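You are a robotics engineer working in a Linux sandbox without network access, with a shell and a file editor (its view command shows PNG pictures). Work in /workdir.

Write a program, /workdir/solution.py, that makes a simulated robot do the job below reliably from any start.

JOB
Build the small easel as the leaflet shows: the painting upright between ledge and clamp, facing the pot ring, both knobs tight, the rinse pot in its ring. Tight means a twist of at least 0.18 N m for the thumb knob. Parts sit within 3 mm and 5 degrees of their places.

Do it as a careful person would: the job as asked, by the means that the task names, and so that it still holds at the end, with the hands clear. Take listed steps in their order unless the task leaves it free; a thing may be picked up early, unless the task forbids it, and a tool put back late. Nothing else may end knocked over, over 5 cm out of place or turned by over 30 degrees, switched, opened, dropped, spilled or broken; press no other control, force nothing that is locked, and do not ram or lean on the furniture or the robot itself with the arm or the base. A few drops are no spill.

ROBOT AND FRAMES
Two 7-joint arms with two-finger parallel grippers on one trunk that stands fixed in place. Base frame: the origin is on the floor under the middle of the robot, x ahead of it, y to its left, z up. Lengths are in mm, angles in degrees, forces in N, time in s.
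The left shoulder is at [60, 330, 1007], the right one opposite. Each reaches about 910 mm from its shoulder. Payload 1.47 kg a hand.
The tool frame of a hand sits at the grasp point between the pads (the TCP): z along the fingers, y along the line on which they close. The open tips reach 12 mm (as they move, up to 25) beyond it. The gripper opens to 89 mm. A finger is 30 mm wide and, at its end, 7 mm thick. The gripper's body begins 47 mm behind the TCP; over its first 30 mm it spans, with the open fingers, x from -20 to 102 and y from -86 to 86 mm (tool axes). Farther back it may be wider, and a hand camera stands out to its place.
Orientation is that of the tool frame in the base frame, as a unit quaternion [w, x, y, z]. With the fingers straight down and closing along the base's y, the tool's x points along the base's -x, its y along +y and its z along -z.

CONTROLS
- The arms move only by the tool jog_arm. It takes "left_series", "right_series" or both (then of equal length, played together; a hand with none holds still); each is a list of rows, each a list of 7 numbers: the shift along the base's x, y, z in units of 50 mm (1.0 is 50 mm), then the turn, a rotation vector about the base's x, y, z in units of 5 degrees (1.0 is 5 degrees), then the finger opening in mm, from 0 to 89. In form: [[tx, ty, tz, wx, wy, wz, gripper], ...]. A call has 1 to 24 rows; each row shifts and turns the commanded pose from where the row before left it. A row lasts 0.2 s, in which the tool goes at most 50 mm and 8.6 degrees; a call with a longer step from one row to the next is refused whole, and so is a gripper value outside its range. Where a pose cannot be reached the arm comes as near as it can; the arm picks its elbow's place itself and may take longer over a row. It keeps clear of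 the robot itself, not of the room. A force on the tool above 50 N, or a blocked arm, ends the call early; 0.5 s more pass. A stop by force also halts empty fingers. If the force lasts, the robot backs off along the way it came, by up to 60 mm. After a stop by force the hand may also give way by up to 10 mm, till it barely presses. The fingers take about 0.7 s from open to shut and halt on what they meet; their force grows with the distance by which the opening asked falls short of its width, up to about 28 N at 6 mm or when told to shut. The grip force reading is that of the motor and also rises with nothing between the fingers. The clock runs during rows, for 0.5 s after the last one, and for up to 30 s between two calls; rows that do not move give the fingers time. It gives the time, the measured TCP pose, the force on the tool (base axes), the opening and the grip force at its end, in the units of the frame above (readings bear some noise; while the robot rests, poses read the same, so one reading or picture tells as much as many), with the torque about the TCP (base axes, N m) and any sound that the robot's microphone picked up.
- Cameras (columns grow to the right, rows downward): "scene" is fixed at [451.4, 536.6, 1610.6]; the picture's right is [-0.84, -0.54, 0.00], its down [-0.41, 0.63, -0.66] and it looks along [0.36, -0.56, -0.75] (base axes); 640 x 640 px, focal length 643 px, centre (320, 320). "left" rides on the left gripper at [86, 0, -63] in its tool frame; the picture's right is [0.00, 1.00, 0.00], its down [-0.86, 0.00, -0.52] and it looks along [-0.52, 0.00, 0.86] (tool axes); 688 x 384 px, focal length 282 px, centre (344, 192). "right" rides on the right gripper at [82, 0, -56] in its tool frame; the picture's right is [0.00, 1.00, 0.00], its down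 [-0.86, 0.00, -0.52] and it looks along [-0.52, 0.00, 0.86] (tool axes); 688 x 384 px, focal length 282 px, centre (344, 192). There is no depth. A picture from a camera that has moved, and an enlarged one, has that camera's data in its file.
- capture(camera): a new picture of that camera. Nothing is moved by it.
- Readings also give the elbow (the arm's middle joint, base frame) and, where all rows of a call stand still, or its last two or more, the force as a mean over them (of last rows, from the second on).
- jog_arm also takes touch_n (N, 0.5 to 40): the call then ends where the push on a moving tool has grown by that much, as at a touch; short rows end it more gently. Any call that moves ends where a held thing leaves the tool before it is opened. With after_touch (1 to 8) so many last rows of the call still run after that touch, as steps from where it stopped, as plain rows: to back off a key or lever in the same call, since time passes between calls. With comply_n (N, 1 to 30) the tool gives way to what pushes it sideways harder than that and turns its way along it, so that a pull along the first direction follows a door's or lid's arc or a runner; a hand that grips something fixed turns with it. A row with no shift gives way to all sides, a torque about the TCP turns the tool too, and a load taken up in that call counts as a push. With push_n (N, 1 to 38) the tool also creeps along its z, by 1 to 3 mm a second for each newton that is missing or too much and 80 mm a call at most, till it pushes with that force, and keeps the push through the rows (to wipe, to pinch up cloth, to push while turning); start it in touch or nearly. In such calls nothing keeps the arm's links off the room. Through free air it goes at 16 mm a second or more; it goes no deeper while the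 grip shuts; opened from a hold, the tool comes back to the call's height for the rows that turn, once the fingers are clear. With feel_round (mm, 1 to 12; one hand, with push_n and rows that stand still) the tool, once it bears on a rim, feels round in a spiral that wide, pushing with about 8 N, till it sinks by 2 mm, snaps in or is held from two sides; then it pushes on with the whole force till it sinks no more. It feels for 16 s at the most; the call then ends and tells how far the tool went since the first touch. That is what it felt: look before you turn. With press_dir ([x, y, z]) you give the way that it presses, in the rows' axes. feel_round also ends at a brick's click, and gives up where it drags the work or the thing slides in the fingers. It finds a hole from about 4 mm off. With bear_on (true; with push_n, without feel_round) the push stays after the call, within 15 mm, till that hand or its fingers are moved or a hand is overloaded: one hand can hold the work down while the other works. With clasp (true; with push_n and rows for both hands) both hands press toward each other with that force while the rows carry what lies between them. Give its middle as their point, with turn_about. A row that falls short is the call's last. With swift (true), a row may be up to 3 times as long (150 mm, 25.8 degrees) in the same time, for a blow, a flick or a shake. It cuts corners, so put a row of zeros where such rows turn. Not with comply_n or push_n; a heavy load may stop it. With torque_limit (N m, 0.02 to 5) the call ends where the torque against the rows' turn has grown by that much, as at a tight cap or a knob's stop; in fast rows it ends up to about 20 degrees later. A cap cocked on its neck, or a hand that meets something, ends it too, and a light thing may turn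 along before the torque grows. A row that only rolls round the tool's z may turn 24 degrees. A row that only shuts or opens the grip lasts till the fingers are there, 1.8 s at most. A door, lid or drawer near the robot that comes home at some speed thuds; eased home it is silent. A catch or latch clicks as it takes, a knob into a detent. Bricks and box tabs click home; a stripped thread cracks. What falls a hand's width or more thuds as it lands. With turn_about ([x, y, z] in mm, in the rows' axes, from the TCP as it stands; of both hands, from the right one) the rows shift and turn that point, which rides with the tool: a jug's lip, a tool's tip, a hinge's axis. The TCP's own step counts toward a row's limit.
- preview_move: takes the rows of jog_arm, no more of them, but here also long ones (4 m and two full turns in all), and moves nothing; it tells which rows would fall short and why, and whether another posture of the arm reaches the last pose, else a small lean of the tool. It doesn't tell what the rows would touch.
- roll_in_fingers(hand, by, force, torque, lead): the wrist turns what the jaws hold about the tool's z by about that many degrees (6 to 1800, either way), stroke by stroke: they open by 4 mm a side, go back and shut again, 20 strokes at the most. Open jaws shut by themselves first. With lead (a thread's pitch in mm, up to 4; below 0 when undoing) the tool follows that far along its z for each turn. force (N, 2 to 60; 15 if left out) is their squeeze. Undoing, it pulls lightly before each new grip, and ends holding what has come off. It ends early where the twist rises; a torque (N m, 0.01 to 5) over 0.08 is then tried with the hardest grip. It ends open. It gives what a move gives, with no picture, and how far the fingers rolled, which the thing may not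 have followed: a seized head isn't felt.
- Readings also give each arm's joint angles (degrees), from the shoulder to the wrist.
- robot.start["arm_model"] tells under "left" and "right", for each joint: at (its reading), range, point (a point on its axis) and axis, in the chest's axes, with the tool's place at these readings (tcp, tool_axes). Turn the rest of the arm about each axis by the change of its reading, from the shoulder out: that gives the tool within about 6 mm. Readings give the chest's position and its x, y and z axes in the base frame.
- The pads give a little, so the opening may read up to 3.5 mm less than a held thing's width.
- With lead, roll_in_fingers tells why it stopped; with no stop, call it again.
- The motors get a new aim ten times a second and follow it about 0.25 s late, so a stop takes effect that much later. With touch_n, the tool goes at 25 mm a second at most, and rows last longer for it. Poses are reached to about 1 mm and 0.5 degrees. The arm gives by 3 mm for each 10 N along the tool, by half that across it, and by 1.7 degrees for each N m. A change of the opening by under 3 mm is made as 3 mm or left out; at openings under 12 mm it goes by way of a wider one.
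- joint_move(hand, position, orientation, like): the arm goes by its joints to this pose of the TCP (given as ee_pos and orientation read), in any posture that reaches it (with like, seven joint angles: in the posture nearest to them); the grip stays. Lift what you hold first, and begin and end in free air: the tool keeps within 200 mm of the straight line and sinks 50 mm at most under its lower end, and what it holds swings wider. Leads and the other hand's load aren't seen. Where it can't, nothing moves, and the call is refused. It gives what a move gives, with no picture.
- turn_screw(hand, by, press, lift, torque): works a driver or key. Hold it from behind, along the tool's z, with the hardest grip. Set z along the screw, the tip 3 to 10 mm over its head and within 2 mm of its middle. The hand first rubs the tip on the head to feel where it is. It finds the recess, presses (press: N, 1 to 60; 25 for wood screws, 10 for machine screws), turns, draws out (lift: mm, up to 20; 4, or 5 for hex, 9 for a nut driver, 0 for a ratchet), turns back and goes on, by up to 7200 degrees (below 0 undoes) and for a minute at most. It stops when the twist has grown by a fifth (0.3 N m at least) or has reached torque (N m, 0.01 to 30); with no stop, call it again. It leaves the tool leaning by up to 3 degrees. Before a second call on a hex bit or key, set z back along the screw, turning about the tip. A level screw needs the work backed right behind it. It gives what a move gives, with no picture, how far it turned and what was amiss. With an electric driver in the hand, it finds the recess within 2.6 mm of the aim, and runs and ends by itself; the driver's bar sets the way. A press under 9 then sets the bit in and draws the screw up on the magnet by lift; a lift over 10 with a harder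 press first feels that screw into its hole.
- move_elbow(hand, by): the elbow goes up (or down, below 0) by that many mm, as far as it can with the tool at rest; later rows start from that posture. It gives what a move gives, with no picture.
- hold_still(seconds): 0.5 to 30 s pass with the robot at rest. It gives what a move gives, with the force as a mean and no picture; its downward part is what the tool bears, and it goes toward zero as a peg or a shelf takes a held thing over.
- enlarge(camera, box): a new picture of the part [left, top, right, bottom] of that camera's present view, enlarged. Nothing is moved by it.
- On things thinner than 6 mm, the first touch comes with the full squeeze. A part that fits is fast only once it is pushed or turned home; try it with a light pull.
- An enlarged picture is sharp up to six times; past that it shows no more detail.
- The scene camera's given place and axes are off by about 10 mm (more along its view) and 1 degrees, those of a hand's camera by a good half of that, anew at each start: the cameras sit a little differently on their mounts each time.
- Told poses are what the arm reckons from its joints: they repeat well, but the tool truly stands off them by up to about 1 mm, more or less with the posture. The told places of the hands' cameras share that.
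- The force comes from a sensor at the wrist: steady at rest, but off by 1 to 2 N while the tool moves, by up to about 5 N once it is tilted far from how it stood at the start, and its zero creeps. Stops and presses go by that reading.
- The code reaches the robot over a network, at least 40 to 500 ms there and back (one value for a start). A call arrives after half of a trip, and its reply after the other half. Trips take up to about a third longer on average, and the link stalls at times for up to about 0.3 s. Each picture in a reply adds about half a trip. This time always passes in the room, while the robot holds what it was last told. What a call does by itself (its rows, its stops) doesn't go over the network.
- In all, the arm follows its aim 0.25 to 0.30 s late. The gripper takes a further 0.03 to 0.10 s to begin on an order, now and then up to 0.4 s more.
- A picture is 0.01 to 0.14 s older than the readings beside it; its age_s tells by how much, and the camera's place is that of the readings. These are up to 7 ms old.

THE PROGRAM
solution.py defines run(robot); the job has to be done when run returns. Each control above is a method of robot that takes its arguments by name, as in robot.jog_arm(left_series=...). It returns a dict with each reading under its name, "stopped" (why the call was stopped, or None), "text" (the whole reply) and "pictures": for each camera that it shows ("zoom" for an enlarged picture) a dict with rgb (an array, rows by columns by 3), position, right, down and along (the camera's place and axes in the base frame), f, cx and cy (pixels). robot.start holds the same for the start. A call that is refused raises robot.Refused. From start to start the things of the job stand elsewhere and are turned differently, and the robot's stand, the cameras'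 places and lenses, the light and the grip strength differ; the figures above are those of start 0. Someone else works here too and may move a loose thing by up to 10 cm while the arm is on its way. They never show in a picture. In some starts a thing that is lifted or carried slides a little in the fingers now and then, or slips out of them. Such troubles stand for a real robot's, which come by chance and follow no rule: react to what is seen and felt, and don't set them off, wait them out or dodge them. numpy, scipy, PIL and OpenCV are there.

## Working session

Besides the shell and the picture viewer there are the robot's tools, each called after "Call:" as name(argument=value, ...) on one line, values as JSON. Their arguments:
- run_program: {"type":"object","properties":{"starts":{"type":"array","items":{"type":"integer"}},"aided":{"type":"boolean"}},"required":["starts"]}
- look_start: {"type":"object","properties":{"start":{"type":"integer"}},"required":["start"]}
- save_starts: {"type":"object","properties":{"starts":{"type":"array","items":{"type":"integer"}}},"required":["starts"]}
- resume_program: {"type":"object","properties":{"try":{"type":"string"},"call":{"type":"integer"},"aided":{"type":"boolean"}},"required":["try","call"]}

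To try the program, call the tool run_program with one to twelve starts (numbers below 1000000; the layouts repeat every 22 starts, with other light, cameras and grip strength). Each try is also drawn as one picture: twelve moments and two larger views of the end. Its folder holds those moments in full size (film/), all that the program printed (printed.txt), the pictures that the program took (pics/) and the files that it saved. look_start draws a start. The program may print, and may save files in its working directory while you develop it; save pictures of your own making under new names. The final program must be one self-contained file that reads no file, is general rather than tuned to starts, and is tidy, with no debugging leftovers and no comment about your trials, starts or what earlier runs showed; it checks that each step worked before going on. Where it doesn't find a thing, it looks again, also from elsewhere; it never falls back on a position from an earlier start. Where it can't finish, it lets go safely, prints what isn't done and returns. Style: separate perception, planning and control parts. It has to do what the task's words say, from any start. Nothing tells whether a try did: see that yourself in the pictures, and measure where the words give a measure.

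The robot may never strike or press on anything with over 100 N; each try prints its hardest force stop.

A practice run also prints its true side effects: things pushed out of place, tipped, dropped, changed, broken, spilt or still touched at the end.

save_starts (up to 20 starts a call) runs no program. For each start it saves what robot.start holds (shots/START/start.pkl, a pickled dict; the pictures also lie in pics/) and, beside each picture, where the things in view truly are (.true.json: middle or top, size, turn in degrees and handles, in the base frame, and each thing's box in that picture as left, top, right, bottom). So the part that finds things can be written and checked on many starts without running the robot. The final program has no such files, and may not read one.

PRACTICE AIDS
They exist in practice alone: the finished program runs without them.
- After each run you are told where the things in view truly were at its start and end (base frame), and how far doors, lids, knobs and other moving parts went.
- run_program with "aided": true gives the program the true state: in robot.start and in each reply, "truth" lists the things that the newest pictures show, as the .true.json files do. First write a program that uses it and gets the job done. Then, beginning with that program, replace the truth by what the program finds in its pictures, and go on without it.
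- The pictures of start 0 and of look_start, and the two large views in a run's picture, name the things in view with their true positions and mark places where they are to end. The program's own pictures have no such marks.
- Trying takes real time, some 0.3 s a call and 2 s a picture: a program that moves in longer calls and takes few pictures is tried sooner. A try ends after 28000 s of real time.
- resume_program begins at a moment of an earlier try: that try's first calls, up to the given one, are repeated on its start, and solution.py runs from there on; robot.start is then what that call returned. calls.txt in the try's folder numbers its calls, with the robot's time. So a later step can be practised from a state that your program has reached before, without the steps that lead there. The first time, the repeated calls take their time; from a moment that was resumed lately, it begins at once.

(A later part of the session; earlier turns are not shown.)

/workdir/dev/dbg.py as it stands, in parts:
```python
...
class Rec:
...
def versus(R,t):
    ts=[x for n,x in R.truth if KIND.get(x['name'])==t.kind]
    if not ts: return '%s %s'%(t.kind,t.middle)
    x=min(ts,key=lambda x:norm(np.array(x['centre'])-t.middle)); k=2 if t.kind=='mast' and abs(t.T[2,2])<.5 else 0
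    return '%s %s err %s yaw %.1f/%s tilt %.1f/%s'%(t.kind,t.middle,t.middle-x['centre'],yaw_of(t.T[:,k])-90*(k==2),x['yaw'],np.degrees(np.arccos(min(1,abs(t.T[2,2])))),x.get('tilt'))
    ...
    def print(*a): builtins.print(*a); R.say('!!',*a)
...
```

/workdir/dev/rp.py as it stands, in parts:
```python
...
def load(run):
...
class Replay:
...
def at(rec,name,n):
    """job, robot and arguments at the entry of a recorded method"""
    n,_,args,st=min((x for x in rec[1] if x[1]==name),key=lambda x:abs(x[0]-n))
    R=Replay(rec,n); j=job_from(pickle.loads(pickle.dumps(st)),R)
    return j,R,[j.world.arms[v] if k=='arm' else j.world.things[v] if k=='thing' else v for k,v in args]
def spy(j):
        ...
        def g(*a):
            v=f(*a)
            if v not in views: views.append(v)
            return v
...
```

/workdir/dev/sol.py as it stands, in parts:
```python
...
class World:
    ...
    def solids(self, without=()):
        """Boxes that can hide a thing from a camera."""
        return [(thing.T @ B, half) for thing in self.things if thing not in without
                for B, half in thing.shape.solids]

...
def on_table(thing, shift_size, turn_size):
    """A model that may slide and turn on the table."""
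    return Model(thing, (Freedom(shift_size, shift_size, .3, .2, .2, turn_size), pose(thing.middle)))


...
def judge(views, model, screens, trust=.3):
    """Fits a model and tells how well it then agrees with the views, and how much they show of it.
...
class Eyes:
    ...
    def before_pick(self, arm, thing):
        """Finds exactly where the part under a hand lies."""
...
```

```bash
cd /workdir/dev; export OMP_NUM_THREADS=1 OPENBLAS_NUM_THREADS=1; cat > t11.py <<'E'
from rp import *
def check(run,n):
    rec=load(run); j,R,a=at(rec,'before_pick',n); t=a[1]; vs=spy(j)
    t0=time.time()
    try: j.eyes.before_pick(*a); ok=True
    except Trouble as e: ok=e
    m=on_table(t,3,3); f=judge(vs,m,j.world.solids(without=[t]),.7); g=judge(vs,on_table(t,3,3),j.world.solids(without=[t]))
    print(run,R.n,ok,versus(R,t),'sup %.2f q %.2f/%.2f share %.2f'%(m.support,f.quality,g.quality,f.share),'%.1fs'%(time.time()-t0),flush=True)
for run in ('014_start1','014_start7','014_start13','014_start0'):
    rec=load(run)
    for x in rec[1]:
        if x[1]=='before_pick': check(run,x[0])
E
python3 t11.py 2>&1 | cut -c1-200
```

```text
014_start1 35 True base [655.5 -96.8 768.9] err [ 0.5  1.2 -0.1] yaw -89.0/-89.0 tilt 0.1/0 sup 0.94 q 0.92/0.81 share 1.35 1.2s
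014_start1 52 True mast [683.8  59.9 748.5] err [-1.2  1.9  0.5] yaw -92.5/-92.0 tilt 89.9/90 sup 0.98 q 0.87/0.64 share 0.31 0.9s
014_start1 66 True mast [683.6  59.8 748. ] err [-1.4  1.8 -0. ] yaw -92.5/-92.0 tilt 90.0/90 sup 1.00 q 0.87/0.64 share 0.29 0.9s
014_start1 82 True mast [683.7  60.  748.1] err [-1.3  2.   0.1] yaw -92.5/-92.0 tilt 90.0/90 sup 1.00 q 0.88/0.64 share 0.29 0.9s
014_start1 99 True mast [683.6  59.8 748.1] err [-1.4  1.8  0.1] yaw -92.5/-92.0 tilt 89.9/90 sup 0.98 q 0.86/0.64 share 0.30 0.9s
014_start1 113 True mast [684.1  59.8 748.2] err [-0.9  1.8  0.2] yaw -92.5/-92.0 tilt 89.9/90 sup 1.00 q 0.88/0.64 share 0.29 1.0s
014_start1 128 True mast [683.2  60.1 748. ] err [-1.8  2.1 -0. ] yaw -92.5/-92.0 tilt 90.0/90 sup 0.98 q 0.87/0.63 share 0.30 0.9s
014_start1 144 True mast [683.5  59.9 748. ] err [-1.5  1.9  0. ] yaw -92.5/-92.0 tilt 90.0/90 sup 1.00 q 0.88/0.64 share 0.29 0.9s
014_start1 158 True mast [684.2  59.9 748.2] err [-0.8  1.9  0.2] yaw -92.5/-92.0 tilt 89.9/90 sup 1.00 q 0.88/0.63 share 0.29 0.9s
014_start7 29 True base [666.3 -99.2 768.5] err [ 0.3 -0.2 -0.5] yaw -112.0/-112.0 tilt 0.1/0 sup 0.96 q 0.94/0.75 share 1.56 1.0s
014_start7 47 True mast [ 669.7 -276.8  748. ] err [-0.3 -0.8 -0. ] yaw -91.0/-91.0 tilt 90.0/90 sup 0.86 q 0.81/0.48 share 1.14 0.8s
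014_start7 70 True mast [654.3  76.  747.7] err [ 1.3  0.  -0.3] yaw -91.3/-91.0 tilt 90.0/90 sup 0.85 q 0.80/0.52 share 0.61 0.8s
014_start7 94 True spacer [527.6 213.8 752.5] err [ 0.6 -1.2 -0.5] yaw 67.4/-112.0 tilt 0.1/0 sup 0.99 q 0.90/0.81 share 0.56 0.6s
014_start7 117 True spacer [528.8 130.6 752.4] err [ 0.8  0.6 -0.6] yaw 19.0/-71.0 tilt 0.1/0 sup 0.98 q 0.92/0.73 share 0.83 0.7s
014_start7 141 True ledge [739.8 159.1 750. ] err [0.8 0.1 0. ] yaw 2.5/2.0 tilt 0.3/0 sup 0.93 q 0.90/0.74 share 1.05 0.9s
014_start7 166 True painting [ 865.7 -421.4  812.9] err [-0.3 -0.4 -0.1] yaw -72.8/-72.0 tilt 0.4/90 sup 0.98 q 0.94/0.94 share 0.95 0.8s
014_start7 209 True clamp [ 588.2 -347.7  749.4] err [ 0.2 -0.7 -0.6] yaw 9.1/9.0 tilt 0.1/0 sup 0.98 q 0.95/0.89 share 0.89 0.8s
014_start7 235 True rail [ 605.1 -471.9  746.8] err [ 1.1 -0.9 -0.2] yaw 5.6/6.0 tilt 0.1/0 sup 0.92 q 0.84/0.48 share 1.06 0.7s
014_start7 258 True knob [720.8 323.9 748.8] err [ 0.8 -0.1 -0.2] yaw 11.4/-63.0 tilt 0.0/0 sup 0.64 q 0.55/0.55 share 0.55 0.6s
014_start7 284 True knob [581.7 145.1 748.7] err [ 1.7  0.1 -0.3] yaw 1.5/-106.0 tilt 0.0/0 sup 0.63 q 0.55/0.52 share 0.61 0.6s
014_start7 309 True pot [784.9 288.9 765.1] err [ 0.9 -0.1  0.1] yaw -9.0/-77.0 tilt 0.0/0 sup 0.79 q 0.71/0.42 share 0.85 0.7s
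014_start7 331 True pot [784.8 288.8 765.1] err [ 0.8 -0.2  0.1] yaw 12.1/-77.0 tilt 0.1/0 sup 0.77 q 0.67/0.39 share 0.84 0.7s
014_start7 345 True pot [784.9 289.  765. ] err [ 0.9  0.  -0. ] yaw 12.6/-77.0 tilt 0.0/0 sup 0.75 q 0.66/0.38 share 0.82 0.8s
014_start7 379 True pot [784.9 289.  764.9] err [ 0.9  0.  -0.1] yaw -7.4/-77.0 tilt 0.0/0 sup 0.79 q 0.72/0.43 share 0.88 0.7s
014_start7 402 True pot [785.1 288.9 765.1] err [ 1.1 -0.1  0.1] yaw 7.1/-77.0 tilt 0.1/0 sup 0.77 q 0.66/0.38 share 0.80 0.7s
014_start7 417 True pot [784.6 289.1 765. ] err [0.6 0.1 0. ] yaw -3.7/-77.0 tilt 0.0/0 sup 0.85 q 0.74/0.43 share 0.83 0.8s
014_start7 440 the pot is not where it was pot [782.1 287.1 764.9] err [-1.9 -1.9 -0.1] yaw -3.8/-77.0 tilt 0.0/0 sup 0.51 q 0.40/0.22 share 0.86 0.9s
014_start13 34 True base [651.3 -83.6 769. ] err [1.3 0.4 0. ] yaw -81.4/-81.0 tilt 0.1/0 sup 0.98 q 0.94/0.70 share 0.85 1.0s
014_start13 52 True mast [ 686.9 -244.2  748.3] err [-0.1  0.8  0.3] yaw -90.9/-91.0 tilt 90.0/90 sup 0.89 q 0.86/0.53 share 1.06 0.9s
014_start13 75 True mast [686.8  74.4 747.9] err [ 0.8 -0.6 -0.1] yaw -89.8/-90.0 tilt 90.0/90 sup 0.89 q 0.85/0.56 share 0.92 0.9s
014_start13 99 True spacer [520.  334.2 753.2] err [-1.   1.2  0.2] yaw -21.4/-110.0 tilt 0.0/0 sup 0.89 q 0.85/0.85 share 1.17 1.0s
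014_start13 104 True spacer [589.6 221.4 753. ] err [-0.4 -1.6 -0. ] yaw 102.1/-78.0 tilt 0.0/0 sup 0.99 q 0.90/0.89 share 0.56 0.9s
014_start13 127 True spacer [519.2 334.8 752.7] err [-1.8  1.8 -0.3] yaw -20.3/-110.0 tilt 0.0/0 sup 0.85 q 0.80/0.69 share 0.94 0.9s
014_start13 150 True ledge [641.7 144.4 750.4] err [ 1.7 -0.6  0.4] yaw -6.9/-8.0 tilt 0.3/0 sup 0.65 q 0.64/0.52 share 1.08 1.0s
014_start13 175 True painting [ 866.  -459.4  813.1] err [0.  1.6 0.1] yaw -59.4/-59.0 tilt 0.1/90 sup 0.95 q 0.88/0.81 share 0.60 1.0s
014_start13 197 True clamp [ 647.5 -336.2  749.8] err [-0.5  0.8 -0.2] yaw -6.3/-6.0 tilt 0.1/0 sup 0.95 q 0.92/0.89 share 0.88 0.9s
014_start13 221 True rail [ 599.6 -463.9  746.8] err [-0.4  0.1 -0.2] yaw 0.8/1.0 tilt 0.2/0 sup 0.91 q 0.87/0.52 share 1.08 0.8s
014_start13 244 True knob [651.2 232.2 749. ] err [ 1.2 -0.8 -0. ] yaw 19.6/-91.0 tilt 0.0/0 sup 0.81 q 0.73/0.73 share 0.73 0.7s
014_start13 269 True knob [801.1 150.5 748.8] err [ 0.1  0.5 -0.2] yaw 6.2/-104.0 tilt 0.0/0 sup 0.90 q 0.76/0.76 share 0.45 0.7s
014_start13 285 True knob [533.3  38.8 749. ] err [ 1.3 -0.2 -0. ] yaw -46.1/-157.0 tilt 0.0/0 sup 0.75 q 0.69/0.66 share 1.00 0.6s
014_start13 311 True pot [759.9 245.9 765.3] err [-1.1 -0.1  0.3] yaw -5.0/-128.0 tilt 0.0/0 sup 0.74 q 0.66/0.39 share 0.93 0.6s
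014_start13 324 True pot [759.8 246.  765. ] err [-1.2 -0.   0. ] yaw 8.5/-128.0 tilt 0.1/0 sup 0.73 q 0.62/0.35 share 0.92 0.6s
014_start13 338 True pot [761.  246.2 765. ] err [ 0.   0.2 -0. ] yaw -10.4/-128.0 tilt 0.0/0 sup 0.71 q 0.65/0.39 share 0.92 0.7s
014_start13 365 True pot [760.9 246.9 764.9] err [-0.1  0.9 -0.1] yaw -1.3/-128.0 tilt 0.0/0 sup 0.91 q 0.85/0.60 share 0.97 0.7s
014_start13 381 True pot [759.8 246.2 765. ] err [-1.2  0.2 -0. ] yaw -13.4/-128.0 tilt 0.1/0 sup 0.68 q 0.61/0.35 share 0.92 0.6s
014_start13 395 True pot [760.  246.6 764.9] err [-1.   0.6 -0.1] yaw -21.0/-128.0 tilt 0.0/0 sup 0.75 q 0.69/0.45 share 0.92 0.7s
014_start13 418 True pot [759.7 245.9 765. ] err [-1.3 -0.1  0. ] yaw 2.0/-128.0 tilt 0.1/0 sup 0.78 q 0.68/0.39 share 0.89 0.7s
014_start13 433 True pot [760.  246.  765.1] err [-1.  -0.   0.1] yaw -1.5/-128.0 tilt 0.0/0 sup 0.74 q 0.66/0.38 share 0.94 0.7s
014_start0 31 True base [720.7 -96.8 769.1] err [-0.3 -0.8  0.1] yaw -83.3/-83.0 tilt 0.1/0 sup 0.89 q 0.86/0.76 share 1.04 1.1s
014_start0 51 True mast [ 658.5 -267.4  747.9] err [-0.5 -0.4 -0.1] yaw -91.1/-91.0 tilt 89.8/90 sup 0.95 q 0.91/0.55 share 1.01 1.0s
014_start0 75 True mast [707.7  83.  748. ] err [-1.3 -0.   0. ] yaw -94.4/-94.0 tilt 89.8/90 sup 0.96 q 0.92/0.66 share 1.01 1.1s
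014_start0 101 True spacer [526.1 209.4 752.9] err [-0.9  0.4 -0.1] yaw 92.4/-88.0 tilt 0.0/0 sup 0.96 q 0.88/0.70 share 0.56 0.8s
014_start0 123 True spacer [591.5 213.8 752.9] err [-0.5  0.8 -0.1] yaw -4.5/-94.0 tilt 0.1/0 sup 0.85 q 0.78/0.68 share 0.56 0.8s
014_start0 155 True ledge [669.2 155.  749.9] err [-0.8  0.  -0.1] yaw -0.4/0.0 tilt 0.2/0 sup 0.98 q 0.96/0.82 share 1.08 1.0s
014_start0 179 True painting [ 929.9 -385.2  812.8] err [ 0.9 -0.2 -0.2] yaw -108.8/-110.0 tilt 0.6/90 sup 0.84 q 0.80/0.80 share 0.94 1.1s
014_start0 202 True clamp [ 644.6 -334.2  749.6] err [-0.4 -0.2 -0.4] yaw 5.3/5.0 tilt 0.0/0 sup 0.97 q 0.94/0.89 share 0.89 1.0s
014_start0 236 True rail [ 699.5 -462.1  746.8] err [-0.5 -0.1 -0.2] yaw 1.9/2.0 tilt 0.1/0 sup 0.92 q 0.86/0.51 share 1.12 0.9s
014_start0 259 True knob [645.2 234.8 749. ] err [ 0.2 -0.2 -0. ] yaw -17.7/-103.0 tilt 0.1/0 sup 0.73 q 0.63/0.63 share 0.55 0.7s
014_start0 268 True knob [595.6 270.  749. ] err [-0.4  0.  -0. ] yaw -17.7/-100.0 tilt 0.0/0 sup 0.84 q 0.77/0.77 share 0.91 0.7s
014_start0 272 True knob [595.8 269.9 748.8] err [-0.2 -0.1 -0.2] yaw -17.7/-100.0 tilt 0.0/0 sup 0.71 q 0.61/0.61 share 0.55 0.8s
014_start0 314 True knob [715.8 223.3 748.9] err [-0.2 -0.7 -0.1] yaw -7.7/-81.0 tilt 0.1/0 sup 0.72 q 0.62/0.62 share 0.55 0.7s
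014_start0 354 True knob [525.5 362.2 748.9] err [-0.5 -3.8 -0.1] yaw -3.7/121.0 tilt 0.0/180 sup 0.70 q 0.60/0.41 share 0.55 0.7s
```

Call:
run_program(starts=[1,3,5,12], aided=true)

```text
start 1: the program ran to its end; ended at 226 s after 128 calls; force stops 0; side effects: mast is still touched; picture: runs/018_start1/film.png
truly, at the start (base frame, mm): easel base middle [655.0, -98.0, 769.0], turned -89.0 degrees; easel mast middle [685.0, 58.0, 748.0], turned -92.0 degrees; spacer block middle [596.0, 206.0, 753.0], turned -72.0 degrees; easel mast middle [748.0, -259.0, 748.0], turned -88.0 degrees; spacer block middle [651.0, 308.0, 753.0], turned -78.0 degrees; canvas ledge middle [756.0, 143.0, 750.0], turned 9.0 degrees; balloon painting middle [818.0, -434.0, 813.0], turned -100.0 degrees; canvas clamp middle [663.0, -362.0, 750.0], turned 9.0 degrees; head rail middle [662.0, -456.0, 747.0], turned -18.0 degrees; rinse pot middle [731.0, 254.0, 765.0], turned -86.0 degrees; thumb knob middle [568.0, 134.0, 749.0], turned -87.0 degrees; thumb knob middle [797.0, 255.0, 749.0], turned -56.0 degrees
truly, at the end (base frame, mm): easel base middle [606.0, -116.0, 769.0], turned 30.0 degrees; easel mast middle [633.0, -52.0, 889.0], turned -60.0 degrees; spacer block middle [596.0, 206.0, 753.0], turned -72.0 degrees; easel mast middle [531.0, -96.0, 932.0], turned -151.0 degrees; spacer block middle [651.0, 308.0, 753.0], turned -78.0 degrees; canvas ledge middle [756.0, 143.0, 750.0], turned 9.0 degrees; balloon painting middle [818.0, -434.0, 813.0], turned -100.0 degrees; canvas clamp middle [663.0, -362.0, 750.0], turned 9.0 degrees; head rail middle [662.0, -456.0, 747.0], turned -18.0 degrees; rinse pot middle [731.0, 254.0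, 765.0], turned -86.0 degrees; thumb knob middle [568.0, 134.0, 749.0], turned -87.0 degrees; thumb knob middle [797.0, 255.0, 749.0], turned -56.0 degrees
Trouble: the mast does not go into its place
Trouble: no room to put the mast down
Trouble: no room to put the mast down
Trouble: no room to put the mast down
Trouble: no room to put the mast down
Trouble: no room to put the mast down
Trouble: no room to put the mast down
Trouble: no room to put the mast down
Trouble: no room to put the mast down
Trouble: no room to put the mast down
Trouble: no room to put the mast down
Trouble: no room to put the mast down
Trouble: no room to put the mast down
Trouble: no room to put the mast down
Trouble: no room to put the mast down
Trouble: no room to put the mast down
Not done: mast, spacer, spacer, ledge, painting, clamp, rail, knob, knob, pot, hands clear

start 3: the program ran to its end; ended at 809 s after 423 calls; force stops 2, the hardest at 56 N; side effects: none; picture: runs/018_start3/film.png
truly, at the start (base frame, mm): easel base middle [672.0, -122.0, 769.0], turned -85.0 degrees; easel mast middle [633.0, 58.0, 748.0], turned -90.0 degrees; spacer block middle [511.0, 206.0, 753.0], turned -95.0 degrees; easel mast middle [744.0, -275.0, 748.0], turned -90.0 degrees; spacer block middle [572.0, 252.0, 753.0], turned -92.0 degrees; canvas ledge middle [661.0, 152.0, 750.0], turned -5.0 degrees; balloon painting middle [817.0, -425.0, 813.0], turned -102.0 degrees; canvas clamp middle [598.0, -364.0, 750.0], turned 4.0 degrees; head rail middle [654.0, -464.0, 747.0], turned -29.0 degrees; rinse pot middle [739.0, 277.0, 765.0], turned -63.0 degrees; thumb knob middle [653.0, 234.0, 749.0], turned -99.0 degrees; thumb knob middle [672.0, 298.0,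 749.0], turned -75.0 degrees
truly, at the end (base frame, mm): easel base middle [795.0, -12.0, 769.0], turned 93.0 degrees; easel mast middle [750.0, 41.0, 889.0], turned 3.0 degrees; spacer block middle [533.0, 20.0, 753.0], turned -148.0 degrees; easel mast middle [757.0, -69.0, 889.0], turned 93.0 degrees; spacer block middle [766.0, 42.0, 807.0], turned 3.0 degrees; canvas ledge middle [660.0, 163.0, 750.0], turned -2.0 degrees; balloon painting middle [817.0, -425.0, 813.0], turned -102.0 degrees; canvas clamp middle [598.0, -364.0, 750.0], turned 4.0 degrees; head rail middle [654.0, -464.0, 747.0], turned -29.0 degrees; thumb knob middle [653.0, 234.0, 749.0], turned -99.0 degrees; canvas stand middle [817.0, -425.0, 760.0], turned -102.0 degrees
Trouble: the spacer does not go into its place
Trouble: the left arm was stopped: stopped (left hand): the force on the tool passed its limit at 56 N (the readings are from after the stop); the commanded pose is now the measured one
Trouble: the spacer slipped out of the left hand
Trouble: the easel is not where it was
Trouble: the easel is not where it was
Trouble: the easel is not where it was
Trouble: the spacer lies elsewhere
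Trouble: the easel is not where it was
Not done: spacer, spacer, ledge, painting, clamp, rail, knob, knob, pot

start 5: the program ran to its end; ended at 977 s after 399 calls; force stops 0; side effects: none; picture: runs/018_start5/film.png
truly, at the start (base frame, mm): easel base middle [686.0, -101.0, 769.0], turned -109.0 degrees; easel mast middle [699.0, 71.0, 748.0], turned -92.0 degrees; spacer block middle [597.0, 236.0, 753.0], turned -93.0 degrees; easel mast middle [666.0, -288.0, 748.0], turned -81.0 degrees; spacer block middle [564.0, 295.0, 753.0], turned -57.0 degrees; canvas ledge middle [647.0, 141.0, 750.0], turned 3.0 degrees; balloon painting middle [786.0, -478.0, 813.0], turned -93.0 degrees; canvas clamp middle [602.0, -359.0, 750.0], turned -2.0 degrees; head rail middle [641.0, -453.0, 747.0], turned -18.0 degrees; rinse pot middle [769.0, 274.0, 765.0], turned -60.0 degrees; thumb knob middle [655.0, 215.0, 749.0], turned -101.0 degrees; thumb knob middle [654.0, 310.0, 749.0], turned -101.0 degrees
truly, at the end (base frame, mm): easel base middle [605.0, -92.0, 769.0], turned 30.0 degrees; easel mast middle [632.0, -27.0, 889.0], turned -59.0 degrees; spacer block middle [640.0, -41.0, 807.0], turned -60.0 degrees; easel mast middle [538.0, -83.0, 890.0], turned 31.0 degrees; spacer block middle [545.0, -97.0, 807.0], turned 120.0 degrees; canvas ledge middle [594.0, -72.0, 832.0], turned 30.0 degrees; balloon painting middle [593.0, -70.0, 901.0], turned 30.0 degrees; canvas clamp middle [582.0, -49.0, 966.0], turned 30.0 degrees; head rail middle [574.0, -36.0, 1002.0], turned 31.0 degrees; rinse pot middle [694.0, -103.0, 781.0], turned 24.0 degrees; thumb knob middle [526.0, -61.0, 1018.0], turned -42.0 degrees; thumb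 knob middle [620.0, -6.0, 1017.0], turned 169.0 degrees; canvas stand middle [783.0, -478.0, 760.0], turned -93.0 degrees
Not done: painting, clamp

start 12: the program ran to its end; ended at 1030 s after 435 calls; force stops 0; side effects: none; picture: runs/018_start12/film.png
truly, at the start (base frame, mm): easel base middle [716.0, -80.0, 769.0], turned -92.0 degrees; easel mast middle [703.0, 79.0, 748.0], turned -89.0 degrees; spacer block middle [525.0, 189.0, 753.0], turned -103.0 degrees; easel mast middle [660.0, -271.0, 748.0], turned -92.0 degrees; spacer block middle [572.0, 276.0, 753.0], turned -72.0 degrees; canvas ledge middle [747.0, 145.0, 750.0], turned 3.0 degrees; balloon painting middle [832.0, -435.0, 813.0], turned -63.0 degrees; canvas clamp middle [629.0, -348.0, 750.0], turned 0.0 degrees; head rail middle [618.0, -465.0, 747.0], turned 26.0 degrees; rinse pot middle [773.0, 286.0, 765.0], turned -111.0 degrees; thumb knob middle [601.0, 144.0, 749.0], turned -100.0 degrees; thumb knob middle [642.0, 236.0, 749.0], turned -56.0 degrees
truly, at the end (base frame, mm): easel base middle [607.0, -89.0, 769.0], turned 25.0 degrees; easel mast middle [639.0, -28.0, 889.0], turned -65.0 degrees; spacer block middle [646.0, -43.0, 807.0], turned -65.0 degrees; easel mast middle [539.0, -74.0, 890.0], turned 24.0 degrees; spacer block middle [546.0, -89.0, 807.0], turned -155.0 degrees; canvas ledge middle [598.0, -68.0, 832.0], turned 25.0 degrees; balloon painting middle [597.0, -67.0, 901.0], turned 25.0 degrees; canvas clamp middle [587.0, -45.0, 966.0], turned 25.0 degrees; head rail middle [580.0, -31.0, 1002.0], turned 25.0 degrees; rinse pot middle [694.0, -110.0, 781.0], turned -38.0 degrees; thumb knob middle [530.0, -51.0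, 1018.0], turned 169.0 degrees; thumb knob middle [629.0, -6.0, 1017.0], turned -72.0 degrees
Trouble: no free way for the left arm
Not done: spacer, clamp
```

```bash
cd /workdir/runs; grep -E "^(#|!!|==|END|  REF)" 018_start1/log.txt | cut -c1-230 | head -60
```

```text
  REFUSED joint_move [  14.7   31.6   -5.9   88.3 -129.3  -43.7   97.5] [595.2  65.8 931.3] it found no way there; nothing moved
== find_missing call 26 t=37
# find_missing [] cpu 0.0
# survey edge 482.0 left [-1.3  2.2 -1.9  0.5  0.2 -0.3] right [-1.4  3.1 -1.7 -0.1  0.3  0.2] scene [  8.2   2.7 -10.7  -1.   -1.1   0.2]
#    base [654.7 -96.5 768.9] err [-0.3  1.5 -0.1] yaw -89.0/-89.0 tilt 0.2/0
#    leaflet [1023.2  157.   871.3]
#    clamp [ 662.6 -361.2  749.6] err [-0.4  0.8 -0.4] yaw 9.4/9.0 tilt 0.1/0
#    ledge [755.6 144.6 750.5] err [-0.4  1.6  0.5] yaw 9.3/9.0 tilt 0.2/0
#    painting [ 818.4 -432.4  812.9] err [ 0.4  1.6 -0.1] yaw -98.5/-100.0 tilt 0.4/90
#    stand [ 818.  -431.4  760. ] err [-0.   2.6 -0. ] yaw -98.7/-100.0 tilt 0.2/0
#    mast [684.3  59.7 748.2] err [-0.7  1.7  0.2] yaw -92.5/-92.0 tilt 90.0/90
#    rail [ 661.5 -455.1  747. ] err [-0.5  0.9  0. ] yaw 161.6/-18.0 tilt 0.1/0
#    pot [730.5 256.4 765.1] err [-0.5  2.4  0.1] yaw -20.9/-86.0 tilt 0.0/0
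#    mast [ 725.7 -259.2  748.1] err [-22.3  -0.2   0.1] yaw -267.6/-88.0 tilt 89.9/90
#    spacer [595.5 207.7 752.9] err [-0.5  1.7 -0.1] yaw 17.0/-72.0 tilt 0.1/0
#    knob [567.9 135.3 748.9] err [-0.1  1.3 -0.1] yaw -15.1/-87.0 tilt 0.1/0
#    spacer [650.4 310.2 753.1] err [-0.6  2.2  0.1] yaw 8.7/-78.0 tilt 0.0/0
#    knob [797.1 256.3 748.8] err [ 0.1  1.3 -0.2] yaw -19.5/-56.0 tilt 0.0/0 cpu 54.5
== place_base call 26 t=37
# before_pick base [656.  -96.9 768.4] err [ 1.   1.1 -0.6] yaw -88.9/-89.0 tilt 0.2/0 cpu 1.0
# between_fingers True bas:0.88/145 cpu 0.0
# lower height 0.2 lateral [0.2 0.1] cpu 0.0
# place_base True base [ 605.9 -114.6  768.5] err [-0.1  0.4 -0.5] yaw 29.8/30.0 tilt 0.1/0 cpu 3.1
== mount mast 0 call 42 t=93
# next_move left [684.3  59.7 748.2] cost 2.2 table False hook None toolz [0.0, 0.0, -1.0] -> [0.87, 0.5, -0.0] cpu 0.9
# before_pick mast [684.2  59.5 748.2] err [-0.8  1.5  0.2] yaw -92.4/-92.0 tilt 90.0/90 cpu 0.9
# between_fingers True mas:0.99/38 cpu 0.0
# before_placing mast [628.3 -39.2 950. ] err [0.3 0.8 0. ] yaw 30.4/-60.0 tilt 10.9/11 | bas:0.95/325 mas:0.95/162 cpu 0.6
# lower height 0.7 lateral [0.6 0.3] cpu 0.0
# after_placing True mast [633.  -50.5 889.2] err [0.  1.5 0.2] yaw 30.2/-60.0 tilt 10.9/11 | bas:0.92/397 mas:0.90/281 | misfit 0.10 [ 0.5  0.  -0.1 -0.   0.3  0.4] cpu 0.1
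== mount mast 1 call 65 t=125
# next_move right [ 725.7 -259.2  748.1] cost 1.7 table False hook None toolz [-0.0, -0.0, -1.0] -> [-0.49, 0.85, -0.19] cpu 0.3
# before_pick mast [ 725.5 -259.3  748.1] err [-22.5  -0.3   0.1] yaw -267.6/-88.0 tilt 89.9/90 cpu 0.9
# between_fingers True mas:0.99/40 cpu 0.0
# before_placing mast [532.1 -95.7 955.6] err [-0.9  2.3 29.6] yaw 119.8/-150.0 tilt 7.4/170 | bas:0.93/371 mas:0.87/222 mas:0.73/144 cpu 0.7
# before_placing mast [532.9 -97.6 948.5] err [-1.1  2.4 27.5] yaw 119.9/-150.0 tilt 10.4/166 | bas:0.94/375 mas:0.86/215 mas:0.53/151 cpu 0.7
# lower height 37.7 lateral [ 0.7 -0.5] cpu 0.0
# before_placing mast [533.3 -98.8 948. ] err [ 0.3  1.2 25. ] yaw 120.0/-150.0 tilt 11.6/165 | bas:0.93/377 mas:0.88/215 mas:0.64/133 cpu 0.8
# before_placing mast [532.5 -96.6 950.1] err [ 0.5  0.4 25.1] yaw 120.2/-150.0 tilt 10.8/166 | bas:0.93/374 mas:0.85/217 mas:0.62/151 cpu 0.6
# lower height 23.7 lateral [0.8 0.3] cpu 0.0
# before_placing mast [531.6 -96.7 950.2] err [ 0.6  0.3 24.2] yaw 119.7/-150.0 tilt 11.1/166 | bas:0.94/374 mas:0.84/217 mas:0.63/156 cpu 0.7
# lower height 23.6 lateral [0.5 0.4] cpu 0.0
# lower height 21.4 lateral [ 2.3 -0.3] cpu 0.0
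# before_placing mast [532.  -95.7 958. ] err [ 0.   1.3 29. ] yaw 119.6/-150.0 tilt 7.9/165 | bas:0.93/376 mas:0.86/222 mas:0.73/127 cpu 0.7
# before_placing mast [ 534.2 -100.8  958.5] err [ 2.2 -1.8 37.5] yaw 120.5/-150.0 tilt 5.4/162 | bas:0.93/377 mas:0.85/209 mas:0.71/108 cpu 0.7
# before_placing mast [530.  -91.  940.3] err [-0.   1.  22.3] yaw 120.2/-150.0 tilt 19.2/158 | bas:0.95/375 mas:0.86/187 mas:0.70/166 cpu 0.7
# lower height 21.1 lateral [ 0.8 -0.1] cpu 0.0
# lower height 18.2 lateral [ 2.6 -0.2] cpu 0.0
!! Trouble: the mast does not go into its place
== recover mast 1 call 127 t=226
== find_missing None call 127 t=226
# find_missing [] cpu 0.0
== mount mast 1 call 127 t=226
!! Trouble: no room to put the mast down
== recover mast 1 call 127 t=226
== find_missing None call 127 t=226
# find_missing [] cpu 0.0
== mount mast 1 call 127 t=226
!! Trouble: no room to put the mast down
== recover mast 1 call 127 t=226
```

View /workdir/runs/018_start1/film.png

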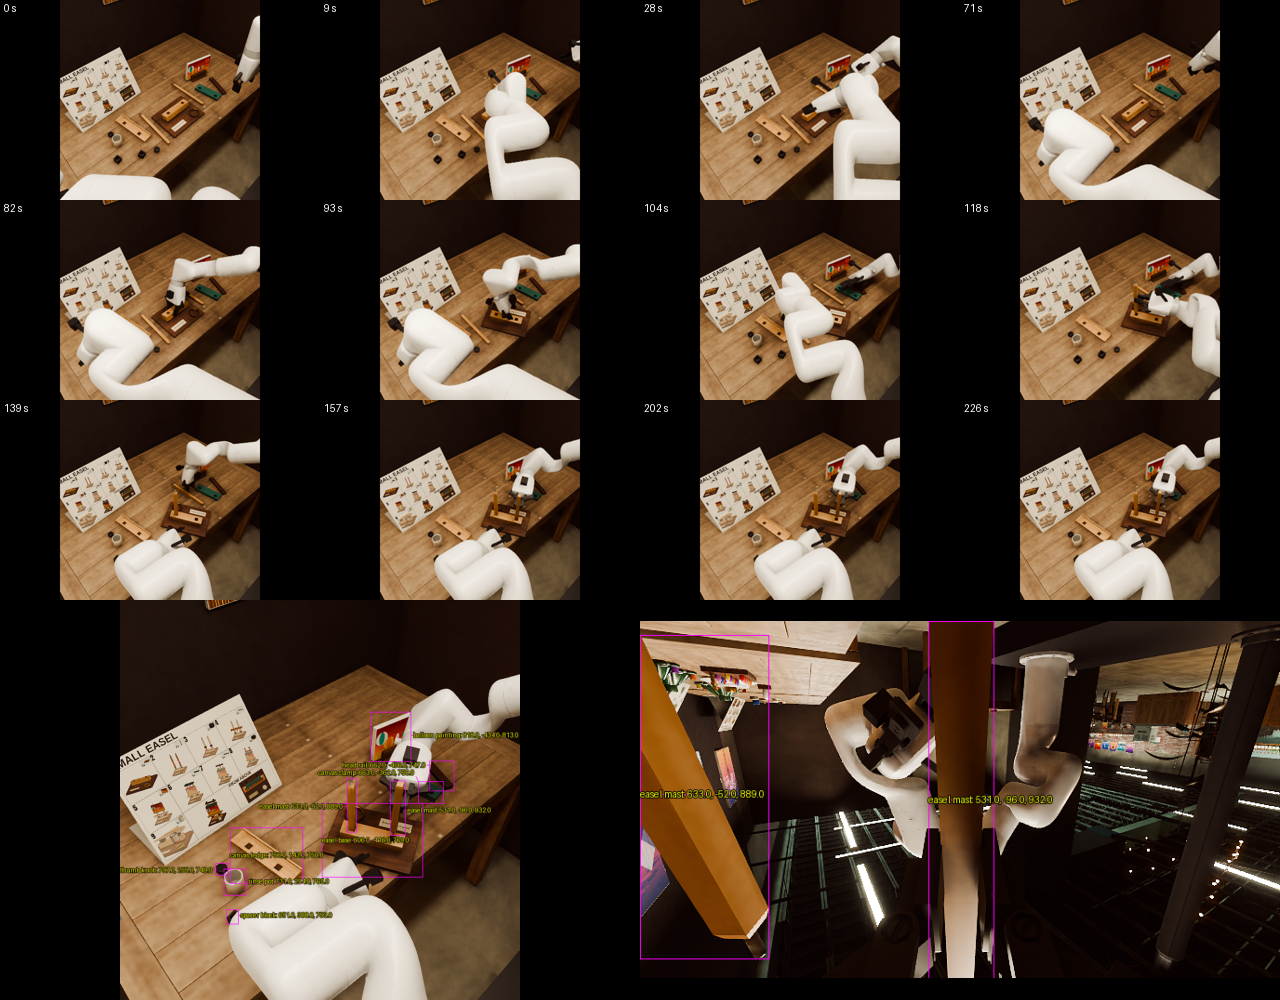

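```bash
cd /workdir/runs; grep -E "^(#|!!|==|END|  REF)" 018_start3/log.txt | cut -c1-250 | head -120
```

```text
== find_missing call 24 t=42
# find_missing [] cpu 0.0
# survey edge 482.0 left [ 0.8 -1.5 10.7  0.1  0.4  0.2] right [ 3.5 -6.1  1.8  0.  -0.4  0.3] scene [ 1.3  3.3 -2.8 -0.8 -0.1  0.9]
#    base [ 673.4 -121.2  769.3] err [1.4 0.8 0.3] yaw -84.7/-85.0 tilt 0.1/0
#    leaflet [974.6 215.2 871.5]
#    clamp [ 598.8 -363.9  750.1] err [0.8 0.1 0.1] yaw 3.7/4.0 tilt 0.0/0
#    painting [ 817.7 -424.6  813.8] err [0.7 0.4 0.8] yaw -102.0/-102.0 tilt 0.5/90
#    stand [ 818.2 -424.   760.4]
#    ledge [661.4 153.5 750.6] err [0.4 1.5 0.6] yaw -5.0/-5.0 tilt 0.2/0
#    mast [ 744.9 -274.4  748.5] err [0.9 0.6 0.5] yaw -90.3/-90.0 tilt 90.0/90
#    pot [739.3 277.7 765.1] err [0.3 0.7 0.1] yaw -13.1/-63.0 tilt 0.0/0
#    rail [ 655.3 -463.8  747.5] err [1.3 0.2 0.5] yaw 151.4/-29.0 tilt 0.0/0
#    mast [632.6  58.7 748.3] err [-0.4  0.7  0.3] yaw -90.2/-90.0 tilt 90.0/90
#    spacer [572.4 252.8 753. ] err [ 0.4  0.8 -0. ] yaw 88.1/-92.0 tilt 0.1/0
#    knob [652.8 234.8 749.2] err [-0.2  0.8  0.2] yaw -0.2/-99.0 tilt 0.0/0
#    knob [672.6 298.9 748.9] err [ 0.6  0.9 -0.1] yaw -2.0/-75.0 tilt 0.0/0
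#    spacer [510.7 206.7 753.1] err [-0.3  0.7  0.1] yaw 85.1/-95.0 tilt 0.0/0 cpu 54.2
== place_base call 24 t=42
# before_pick base [ 670.8 -119.7  769.6] err [-1.2  2.3  0.6] yaw -84.7/-85.0 tilt 0.1/0 cpu 1.1
# between_fingers True bas:0.94/143 cpu 0.0
# lower height 1.6 lateral [ 0.7 -0.5] cpu 0.0
# place_base True base [ 605.8 -105.9  769.7] err [-0.2  0.1  0.7] yaw 24.6/24.0 tilt 0.4/0 cpu 2.9
== mount mast 0 call 40 t=102
# next_move left [632.6  58.7 748.3] cost 2.0 table False hook None toolz [0.0, 0.0, -1.0] -> [0.91, 0.42, -0.0] cpu 0.9
# before_pick mast [630.7  57.7 748.7] err [-2.3 -0.3  0.7] yaw -90.2/-90.0 tilt 90.0/90 cpu 0.9
# between_fingers True mas:0.99/32 cpu 0.0
# before_placing mast [633.7 -33.  952. ] err [-0.3  0.  -0. ] yaw 24.7/-66.0 tilt 11.3/11 | bas:0.97/258 mas:0.95/119 cpu 0.6
# lower height -0.4 lateral [ 1.  -0.2] cpu 0.0
# after_placing True mast [638.9 -45.  888.5] err [-0.1 -0.  -0.5] yaw 24.7/-66.0 tilt 11.1/11 | bas:0.92/347 mas:0.92/260 | misfit 0.11 [ 0.3 -0.4 -0.2  0.1  0.2  0.2] cpu 0.1
== mount mast 1 call 63 t=143
# next_move right [ 744.9 -274.4  748.5] cost 2.0 table False hook None toolz [0.0, -0.0, -1.0] -> [-0.41, 0.89, -0.19] cpu 0.3
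# before_pick mast [ 744.9 -274.3  748.5] err [0.9 0.7 0.5] yaw -90.3/-90.0 tilt 90.0/90 cpu 1.0
# between_fingers True mas:1.00/34 cpu 0.0
# before_placing mast [534.5 -79.4 950.1] err [-0.5  2.6  2.1] yaw 114.0/24.0 tilt 11.1/11 | bas:0.89/248 mas:0.96/67 mas:0.83/57 cpu 0.4
# lower height 1.8 lateral [2.2 0.1] cpu 0.0
# after_placing True mast [538.6 -88.7 889.7] err [0.6 2.3 0.7] yaw 25.2/24.0 tilt 11.0/11 | bas:0.93/265 mas:0.88/81 mas:0.87/157 | misfit 0.11 [-0.2 -0.2 -0.   0.1 -0.1  0.5] cpu 0.1
== mount spacer 0 call 87 t=187
# next_move left [572.4 252.8 753. ] cost 1.8 table False hook None toolz [-0.02, -0.61, -0.79] -> [0.31, -0.68, -0.66] cpu 0.9
# before_pick spacer [571.8 249.2 753.2] err [-0.2 -2.8  0.2] yaw 87.9/-92.0 tilt 0.1/0 cpu 0.8
# between_fingers True spa:1.00/34 cpu 0.0
# before_placing spacer [ 623.4   -9.7 1050.9] err [-0.6  3.3 -0.1] yaw 114.4/-66.0 tilt 6.5/11 | bas:0.92/149 mas:0.87/156 mas:0.86/165 spa:0.70/82 cpu 0.5
# before_placing spacer [ 625.   -15.8 1053.4] err [-1.   3.2  0.4] yaw 115.0/-65.0 tilt 9.6/15 | bas:0.92/149 mas:0.91/147 mas:0.82/161 spa:0.65/95 cpu 0.5
# lower height 205.0 lateral [-0.5  0.2] cpu 0.0
# before_placing spacer [ 624.9  -15.7 1052.7] err [-1.1  3.3  0.7] yaw 114.5/-66.0 tilt 10.8/16 | bas:0.92/149 mas:0.91/146 mas:0.81/159 spa:0.64/97 cpu 0.5
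# lower height 184.6 lateral [-0.  -0.3] cpu 0.0
# before_placing spacer [ 623.7  -17.1 1053.4] err [-1.3  1.9  1.4] yaw 114.5/-66.0 tilt 12.0/16 | bas:0.96/148 mas:0.85/146 mas:0.87/159 spa:0.71/82 cpu 0.5
# lower height 180.7 lateral [ 0.7 -0.1] cpu 0.0
# lower height 65.2 lateral [0.9 0.4] cpu 0.0
# before_placing spacer [ 624.4  -15.9 1053.8] err [-0.6  2.1 -0.2] yaw 114.8/-65.0 tilt 9.2/14 | bas:0.95/147 mas:0.86/146 mas:0.37/160 spa:0.73/98 cpu 0.5
# before_placing spacer [ 623.3  -13.1 1052.4] err [-0.7  0.9  0.4] yaw 114.7/-66.0 tilt 12.4/16 | bas:0.90/147 mas:0.83/147 mas:0.35/161 spa:0.75/98 cpu 0.5
# before_placing spacer [ 620.4   -9.6 1051.5] err [-0.6  0.4  0.5] yaw 114.6/-66.0 tilt 12.6/16 | bas:0.94/147 mas:0.86/149 mas:0.34/161 spa:0.69/98 cpu 0.5
# lower height 186.2 lateral [0.3 0.1] cpu 0.0
# lower height 176.8 lateral [ 0.6 -1.8] cpu 0.0
!! Trouble: the spacer does not go into its place
== recover spacer 0 call 143 t=294
== find_missing None call 143 t=294
# find_missing [] cpu 0.0
== mount spacer 0 call 143 t=294
  REFUSED joint_move [ 21.8  15.1  18.7 107.  117.3 -26.4  77.5] [600.7  82.2 986. ] it found no way there; nothing moved
  REFUSED joint_move [ 53.5  43.1   4.   96.3 113.8 -49.3 122.5] [518.9  16.5 826. ] it found no way there; nothing moved
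!! Trouble: the left arm was stopped: stopped (left hand): the force on the tool passed its limit at 56 N (the readings are from after the stop); the commanded pose is now the measured one
== recover spacer 0 call 146 t=302
== find_missing None call 146 t=302
# find_missing [] cpu 0.0
== mount spacer 0 call 146 t=302
!! Trouble: the spacer slipped out of the left hand
== recover spacer 0 call 147 t=304
  REFUSED joint_move [ 96.3  19.3 -16.9  98.6 -58.3  85.  117.5] [ 344.8 -140.6 1044.2] it found no way there; nothing moved
  REFUSED joint_move [ 96.3  19.3 -16.9  98.6 -58.3  85.  117.5] [ 344.8 -140.6 1044.2] it found no way there; nothing moved
  REFUSED joint_move [ 96.3  19.3 -16.9  98.6 -58.3  85.  117.5] [ 344.8 -140.6 1044.2] it found no way there; nothing moved
  REFUSED joint_move [ 96.3  19.3 -16.9  98.6 -58.3  85.  117.5] [ 344.8 -140.6 1044.2] it found no way there; nothing moved
  REFUSED joint_move [ 96.3  19.3 -16.9  98.6 -58.3  85.  117.5] [ 344.8 -140.6 1044.2] it found no way there; nothing moved
  REFUSED joint_move [ 96.3  19.3 -16.9  98.6 -58.3  85.  117.5] [ 344.8 -140.6 1044.2] it found no way there; nothing moved
# find_on_easel spacer 0 None cpu 2.4
== find_missing [553.9  33.8 879.6] call 159 t=328
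# find_missing [['spacer']] cpu 10.9
== mount spacer 0 call 184 t=376
# next_move left [510.7 206.7 753.1] cost 1.8 table False hook None toolz [-0.05, -0.61, -0.79] -> [0.33, -0.7, -0.64] cpu 0.4
# before_pick spacer [510.2 203.7 753.3] err [-0.8 -2.3  0.3] yaw 84.6/-95.0 tilt 0.0/0 cpu 1.3
# between_fingers True spa:1.00/34 cpu 0.0
!! Trouble: the easel is not where it was
== recover spacer 0 call 198 t=403
# find_on_easel spacer 0 None cpu 1.7
== find_missing None call 204 t=415
# find_missing [['spacer']] cpu 9.5
== mount spacer 0 call 222 t=454
# lower height -3.7 lateral [ 0.1 -0.6] cpu 0.0
# next_move left [532.  20. 753.] cost 1.9 table False hook None toolz [0.52, -0.32, -0.79] -> [0.33, -0.7, -0.64] cpu 0.3
# before_pick spacer [532.   19.2 753.2] err [ 1.  -2.8  0.2] yaw 148.4/-32.0 tilt 0.0/0 cpu 1.4
# between_fingers True spa:1.00/34 cpu 0.0
!! Trouble: the easel is not where it was
== recover spacer 0 call 241 t=498
# find_on_easel spacer 0 None cpu 1.7
== find_missing None call 247 t=510
  REFUSED joint_move [ -12.5   13.2    4.3  114.3 -115.2  -47.5  102.5] [549.7 187.7 990.5] it found no way there; nothing moved
  REFUSED joint_move [ -12.5   13.2    4.3  114.3 -115.2  -47.5  102.5] [549.7 187.7 990.5] it found no way there; nothing moved
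  REFUSED joint_move [  0.3   5.6  -9.1 111.6 -93.9 -22.1  90.3] [ 671.8  258.3 1102.6] it found no way there; nothing moved
  REFUSED joint_move [ -12.5   13.2    4.3  114.3 -115.2  -47.5  102.5] [549.7 187.7 990.5] it found no way there; nothing moved
  REFUSED joint_move [ 39.3  -7.8 -13.2 133.5 -23.5   5.   -7.5] [ 562.3   59.8 1059.6] it found no way there; nothing moved
  REFUSED joint_move [ 39.3  -7.8 -13.2 133.5 -23.5   5.   -7.5] [ 562.3   59.8 1059.6] it found no way there; nothing moved
  REFUSED joint_move [ 39.3  -7.8 -13.2 133.5 -23.5   5.   -7.5] [ 562.3   59.8 1059.6] it found no way there; nothing moved
# find_missing [['spacer']] cpu 10.0
== mount spacer 0 call 272 t=563
  REFUSED joint_move [ 61.6  20.4 -32.6 127.2 -83.2   2.7 -75. ] [517.6  22.9 827.8] it found no way there; nothing moved
  REFUSED joint_move [ 61.6  20.4 -32.6 127.2 -83.2   2.7 -75. ] [517.6  22.9 827.8] it found no way there; nothing moved
  REFUSED joint_move [ 59.4  12.8 -28.8 130.7 -67.6   7.3 -93.1] [517.6  22.9 867.8] it found no way there; nothing moved
  REFUSED joint_move [ 61.6  20.4 -32.6 127.2 -83.2   2.7 -75. ] [517.6  22.9 827.8] it found no way there; nothing moved
# lower height -0.2 lateral [-0.5  1. ] cpu 0.0
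# next_move left [532.  20. 753.] cost 2.1 table False hook None toolz [0.6, -0.12, -0.79] -> [0.33, -0.7, -0.64] cpu 0.3
# before_pick spacer [534.9  17.2 753.2] err [ 1.9 -1.8  0.2] yaw 168.6/-11.0 tilt 0.0/0 cpu 1.4
# between_fingers True spa:1.00/34 cpu 0.0
!! Trouble: the easel is not where it was
== recover spacer 0 call 296 t=614
# find_on_easel spacer 0 None cpu 1.8
== find_missing None call 302 t=625
  REFUSED joint_move [ -12.5   13.2    4.3  114.3 -115.2  -47.5  102.5] [549.7 187.7 990.5] it found no way there; nothing moved
  REFUSED joint_move [  5.9  -0.9 -15.8 130.9 -94.5 -34.3 114.8] [ 560.7  213.  1024.3] it found no way there; nothing moved
  REFUSED joint_move [ -12.5   13.2    4.3  114.3 -115.2  -47.5  102.5] [549.7 187.7 990.5] it found no way there; nothing moved
  REFUSED joint_move [   0.1   10.9   -0.9  114.3 -110.8  -40.2  112.5] [ 563.8  133.7 1006.8] it found no way there; nothing moved
  REFUSED joint_move [ 39.3  -7.8 -13.2 133.5 -23.5   5.   -7.5] [ 562.3   59.8 1059.6] it found no way there; nothing moved
```

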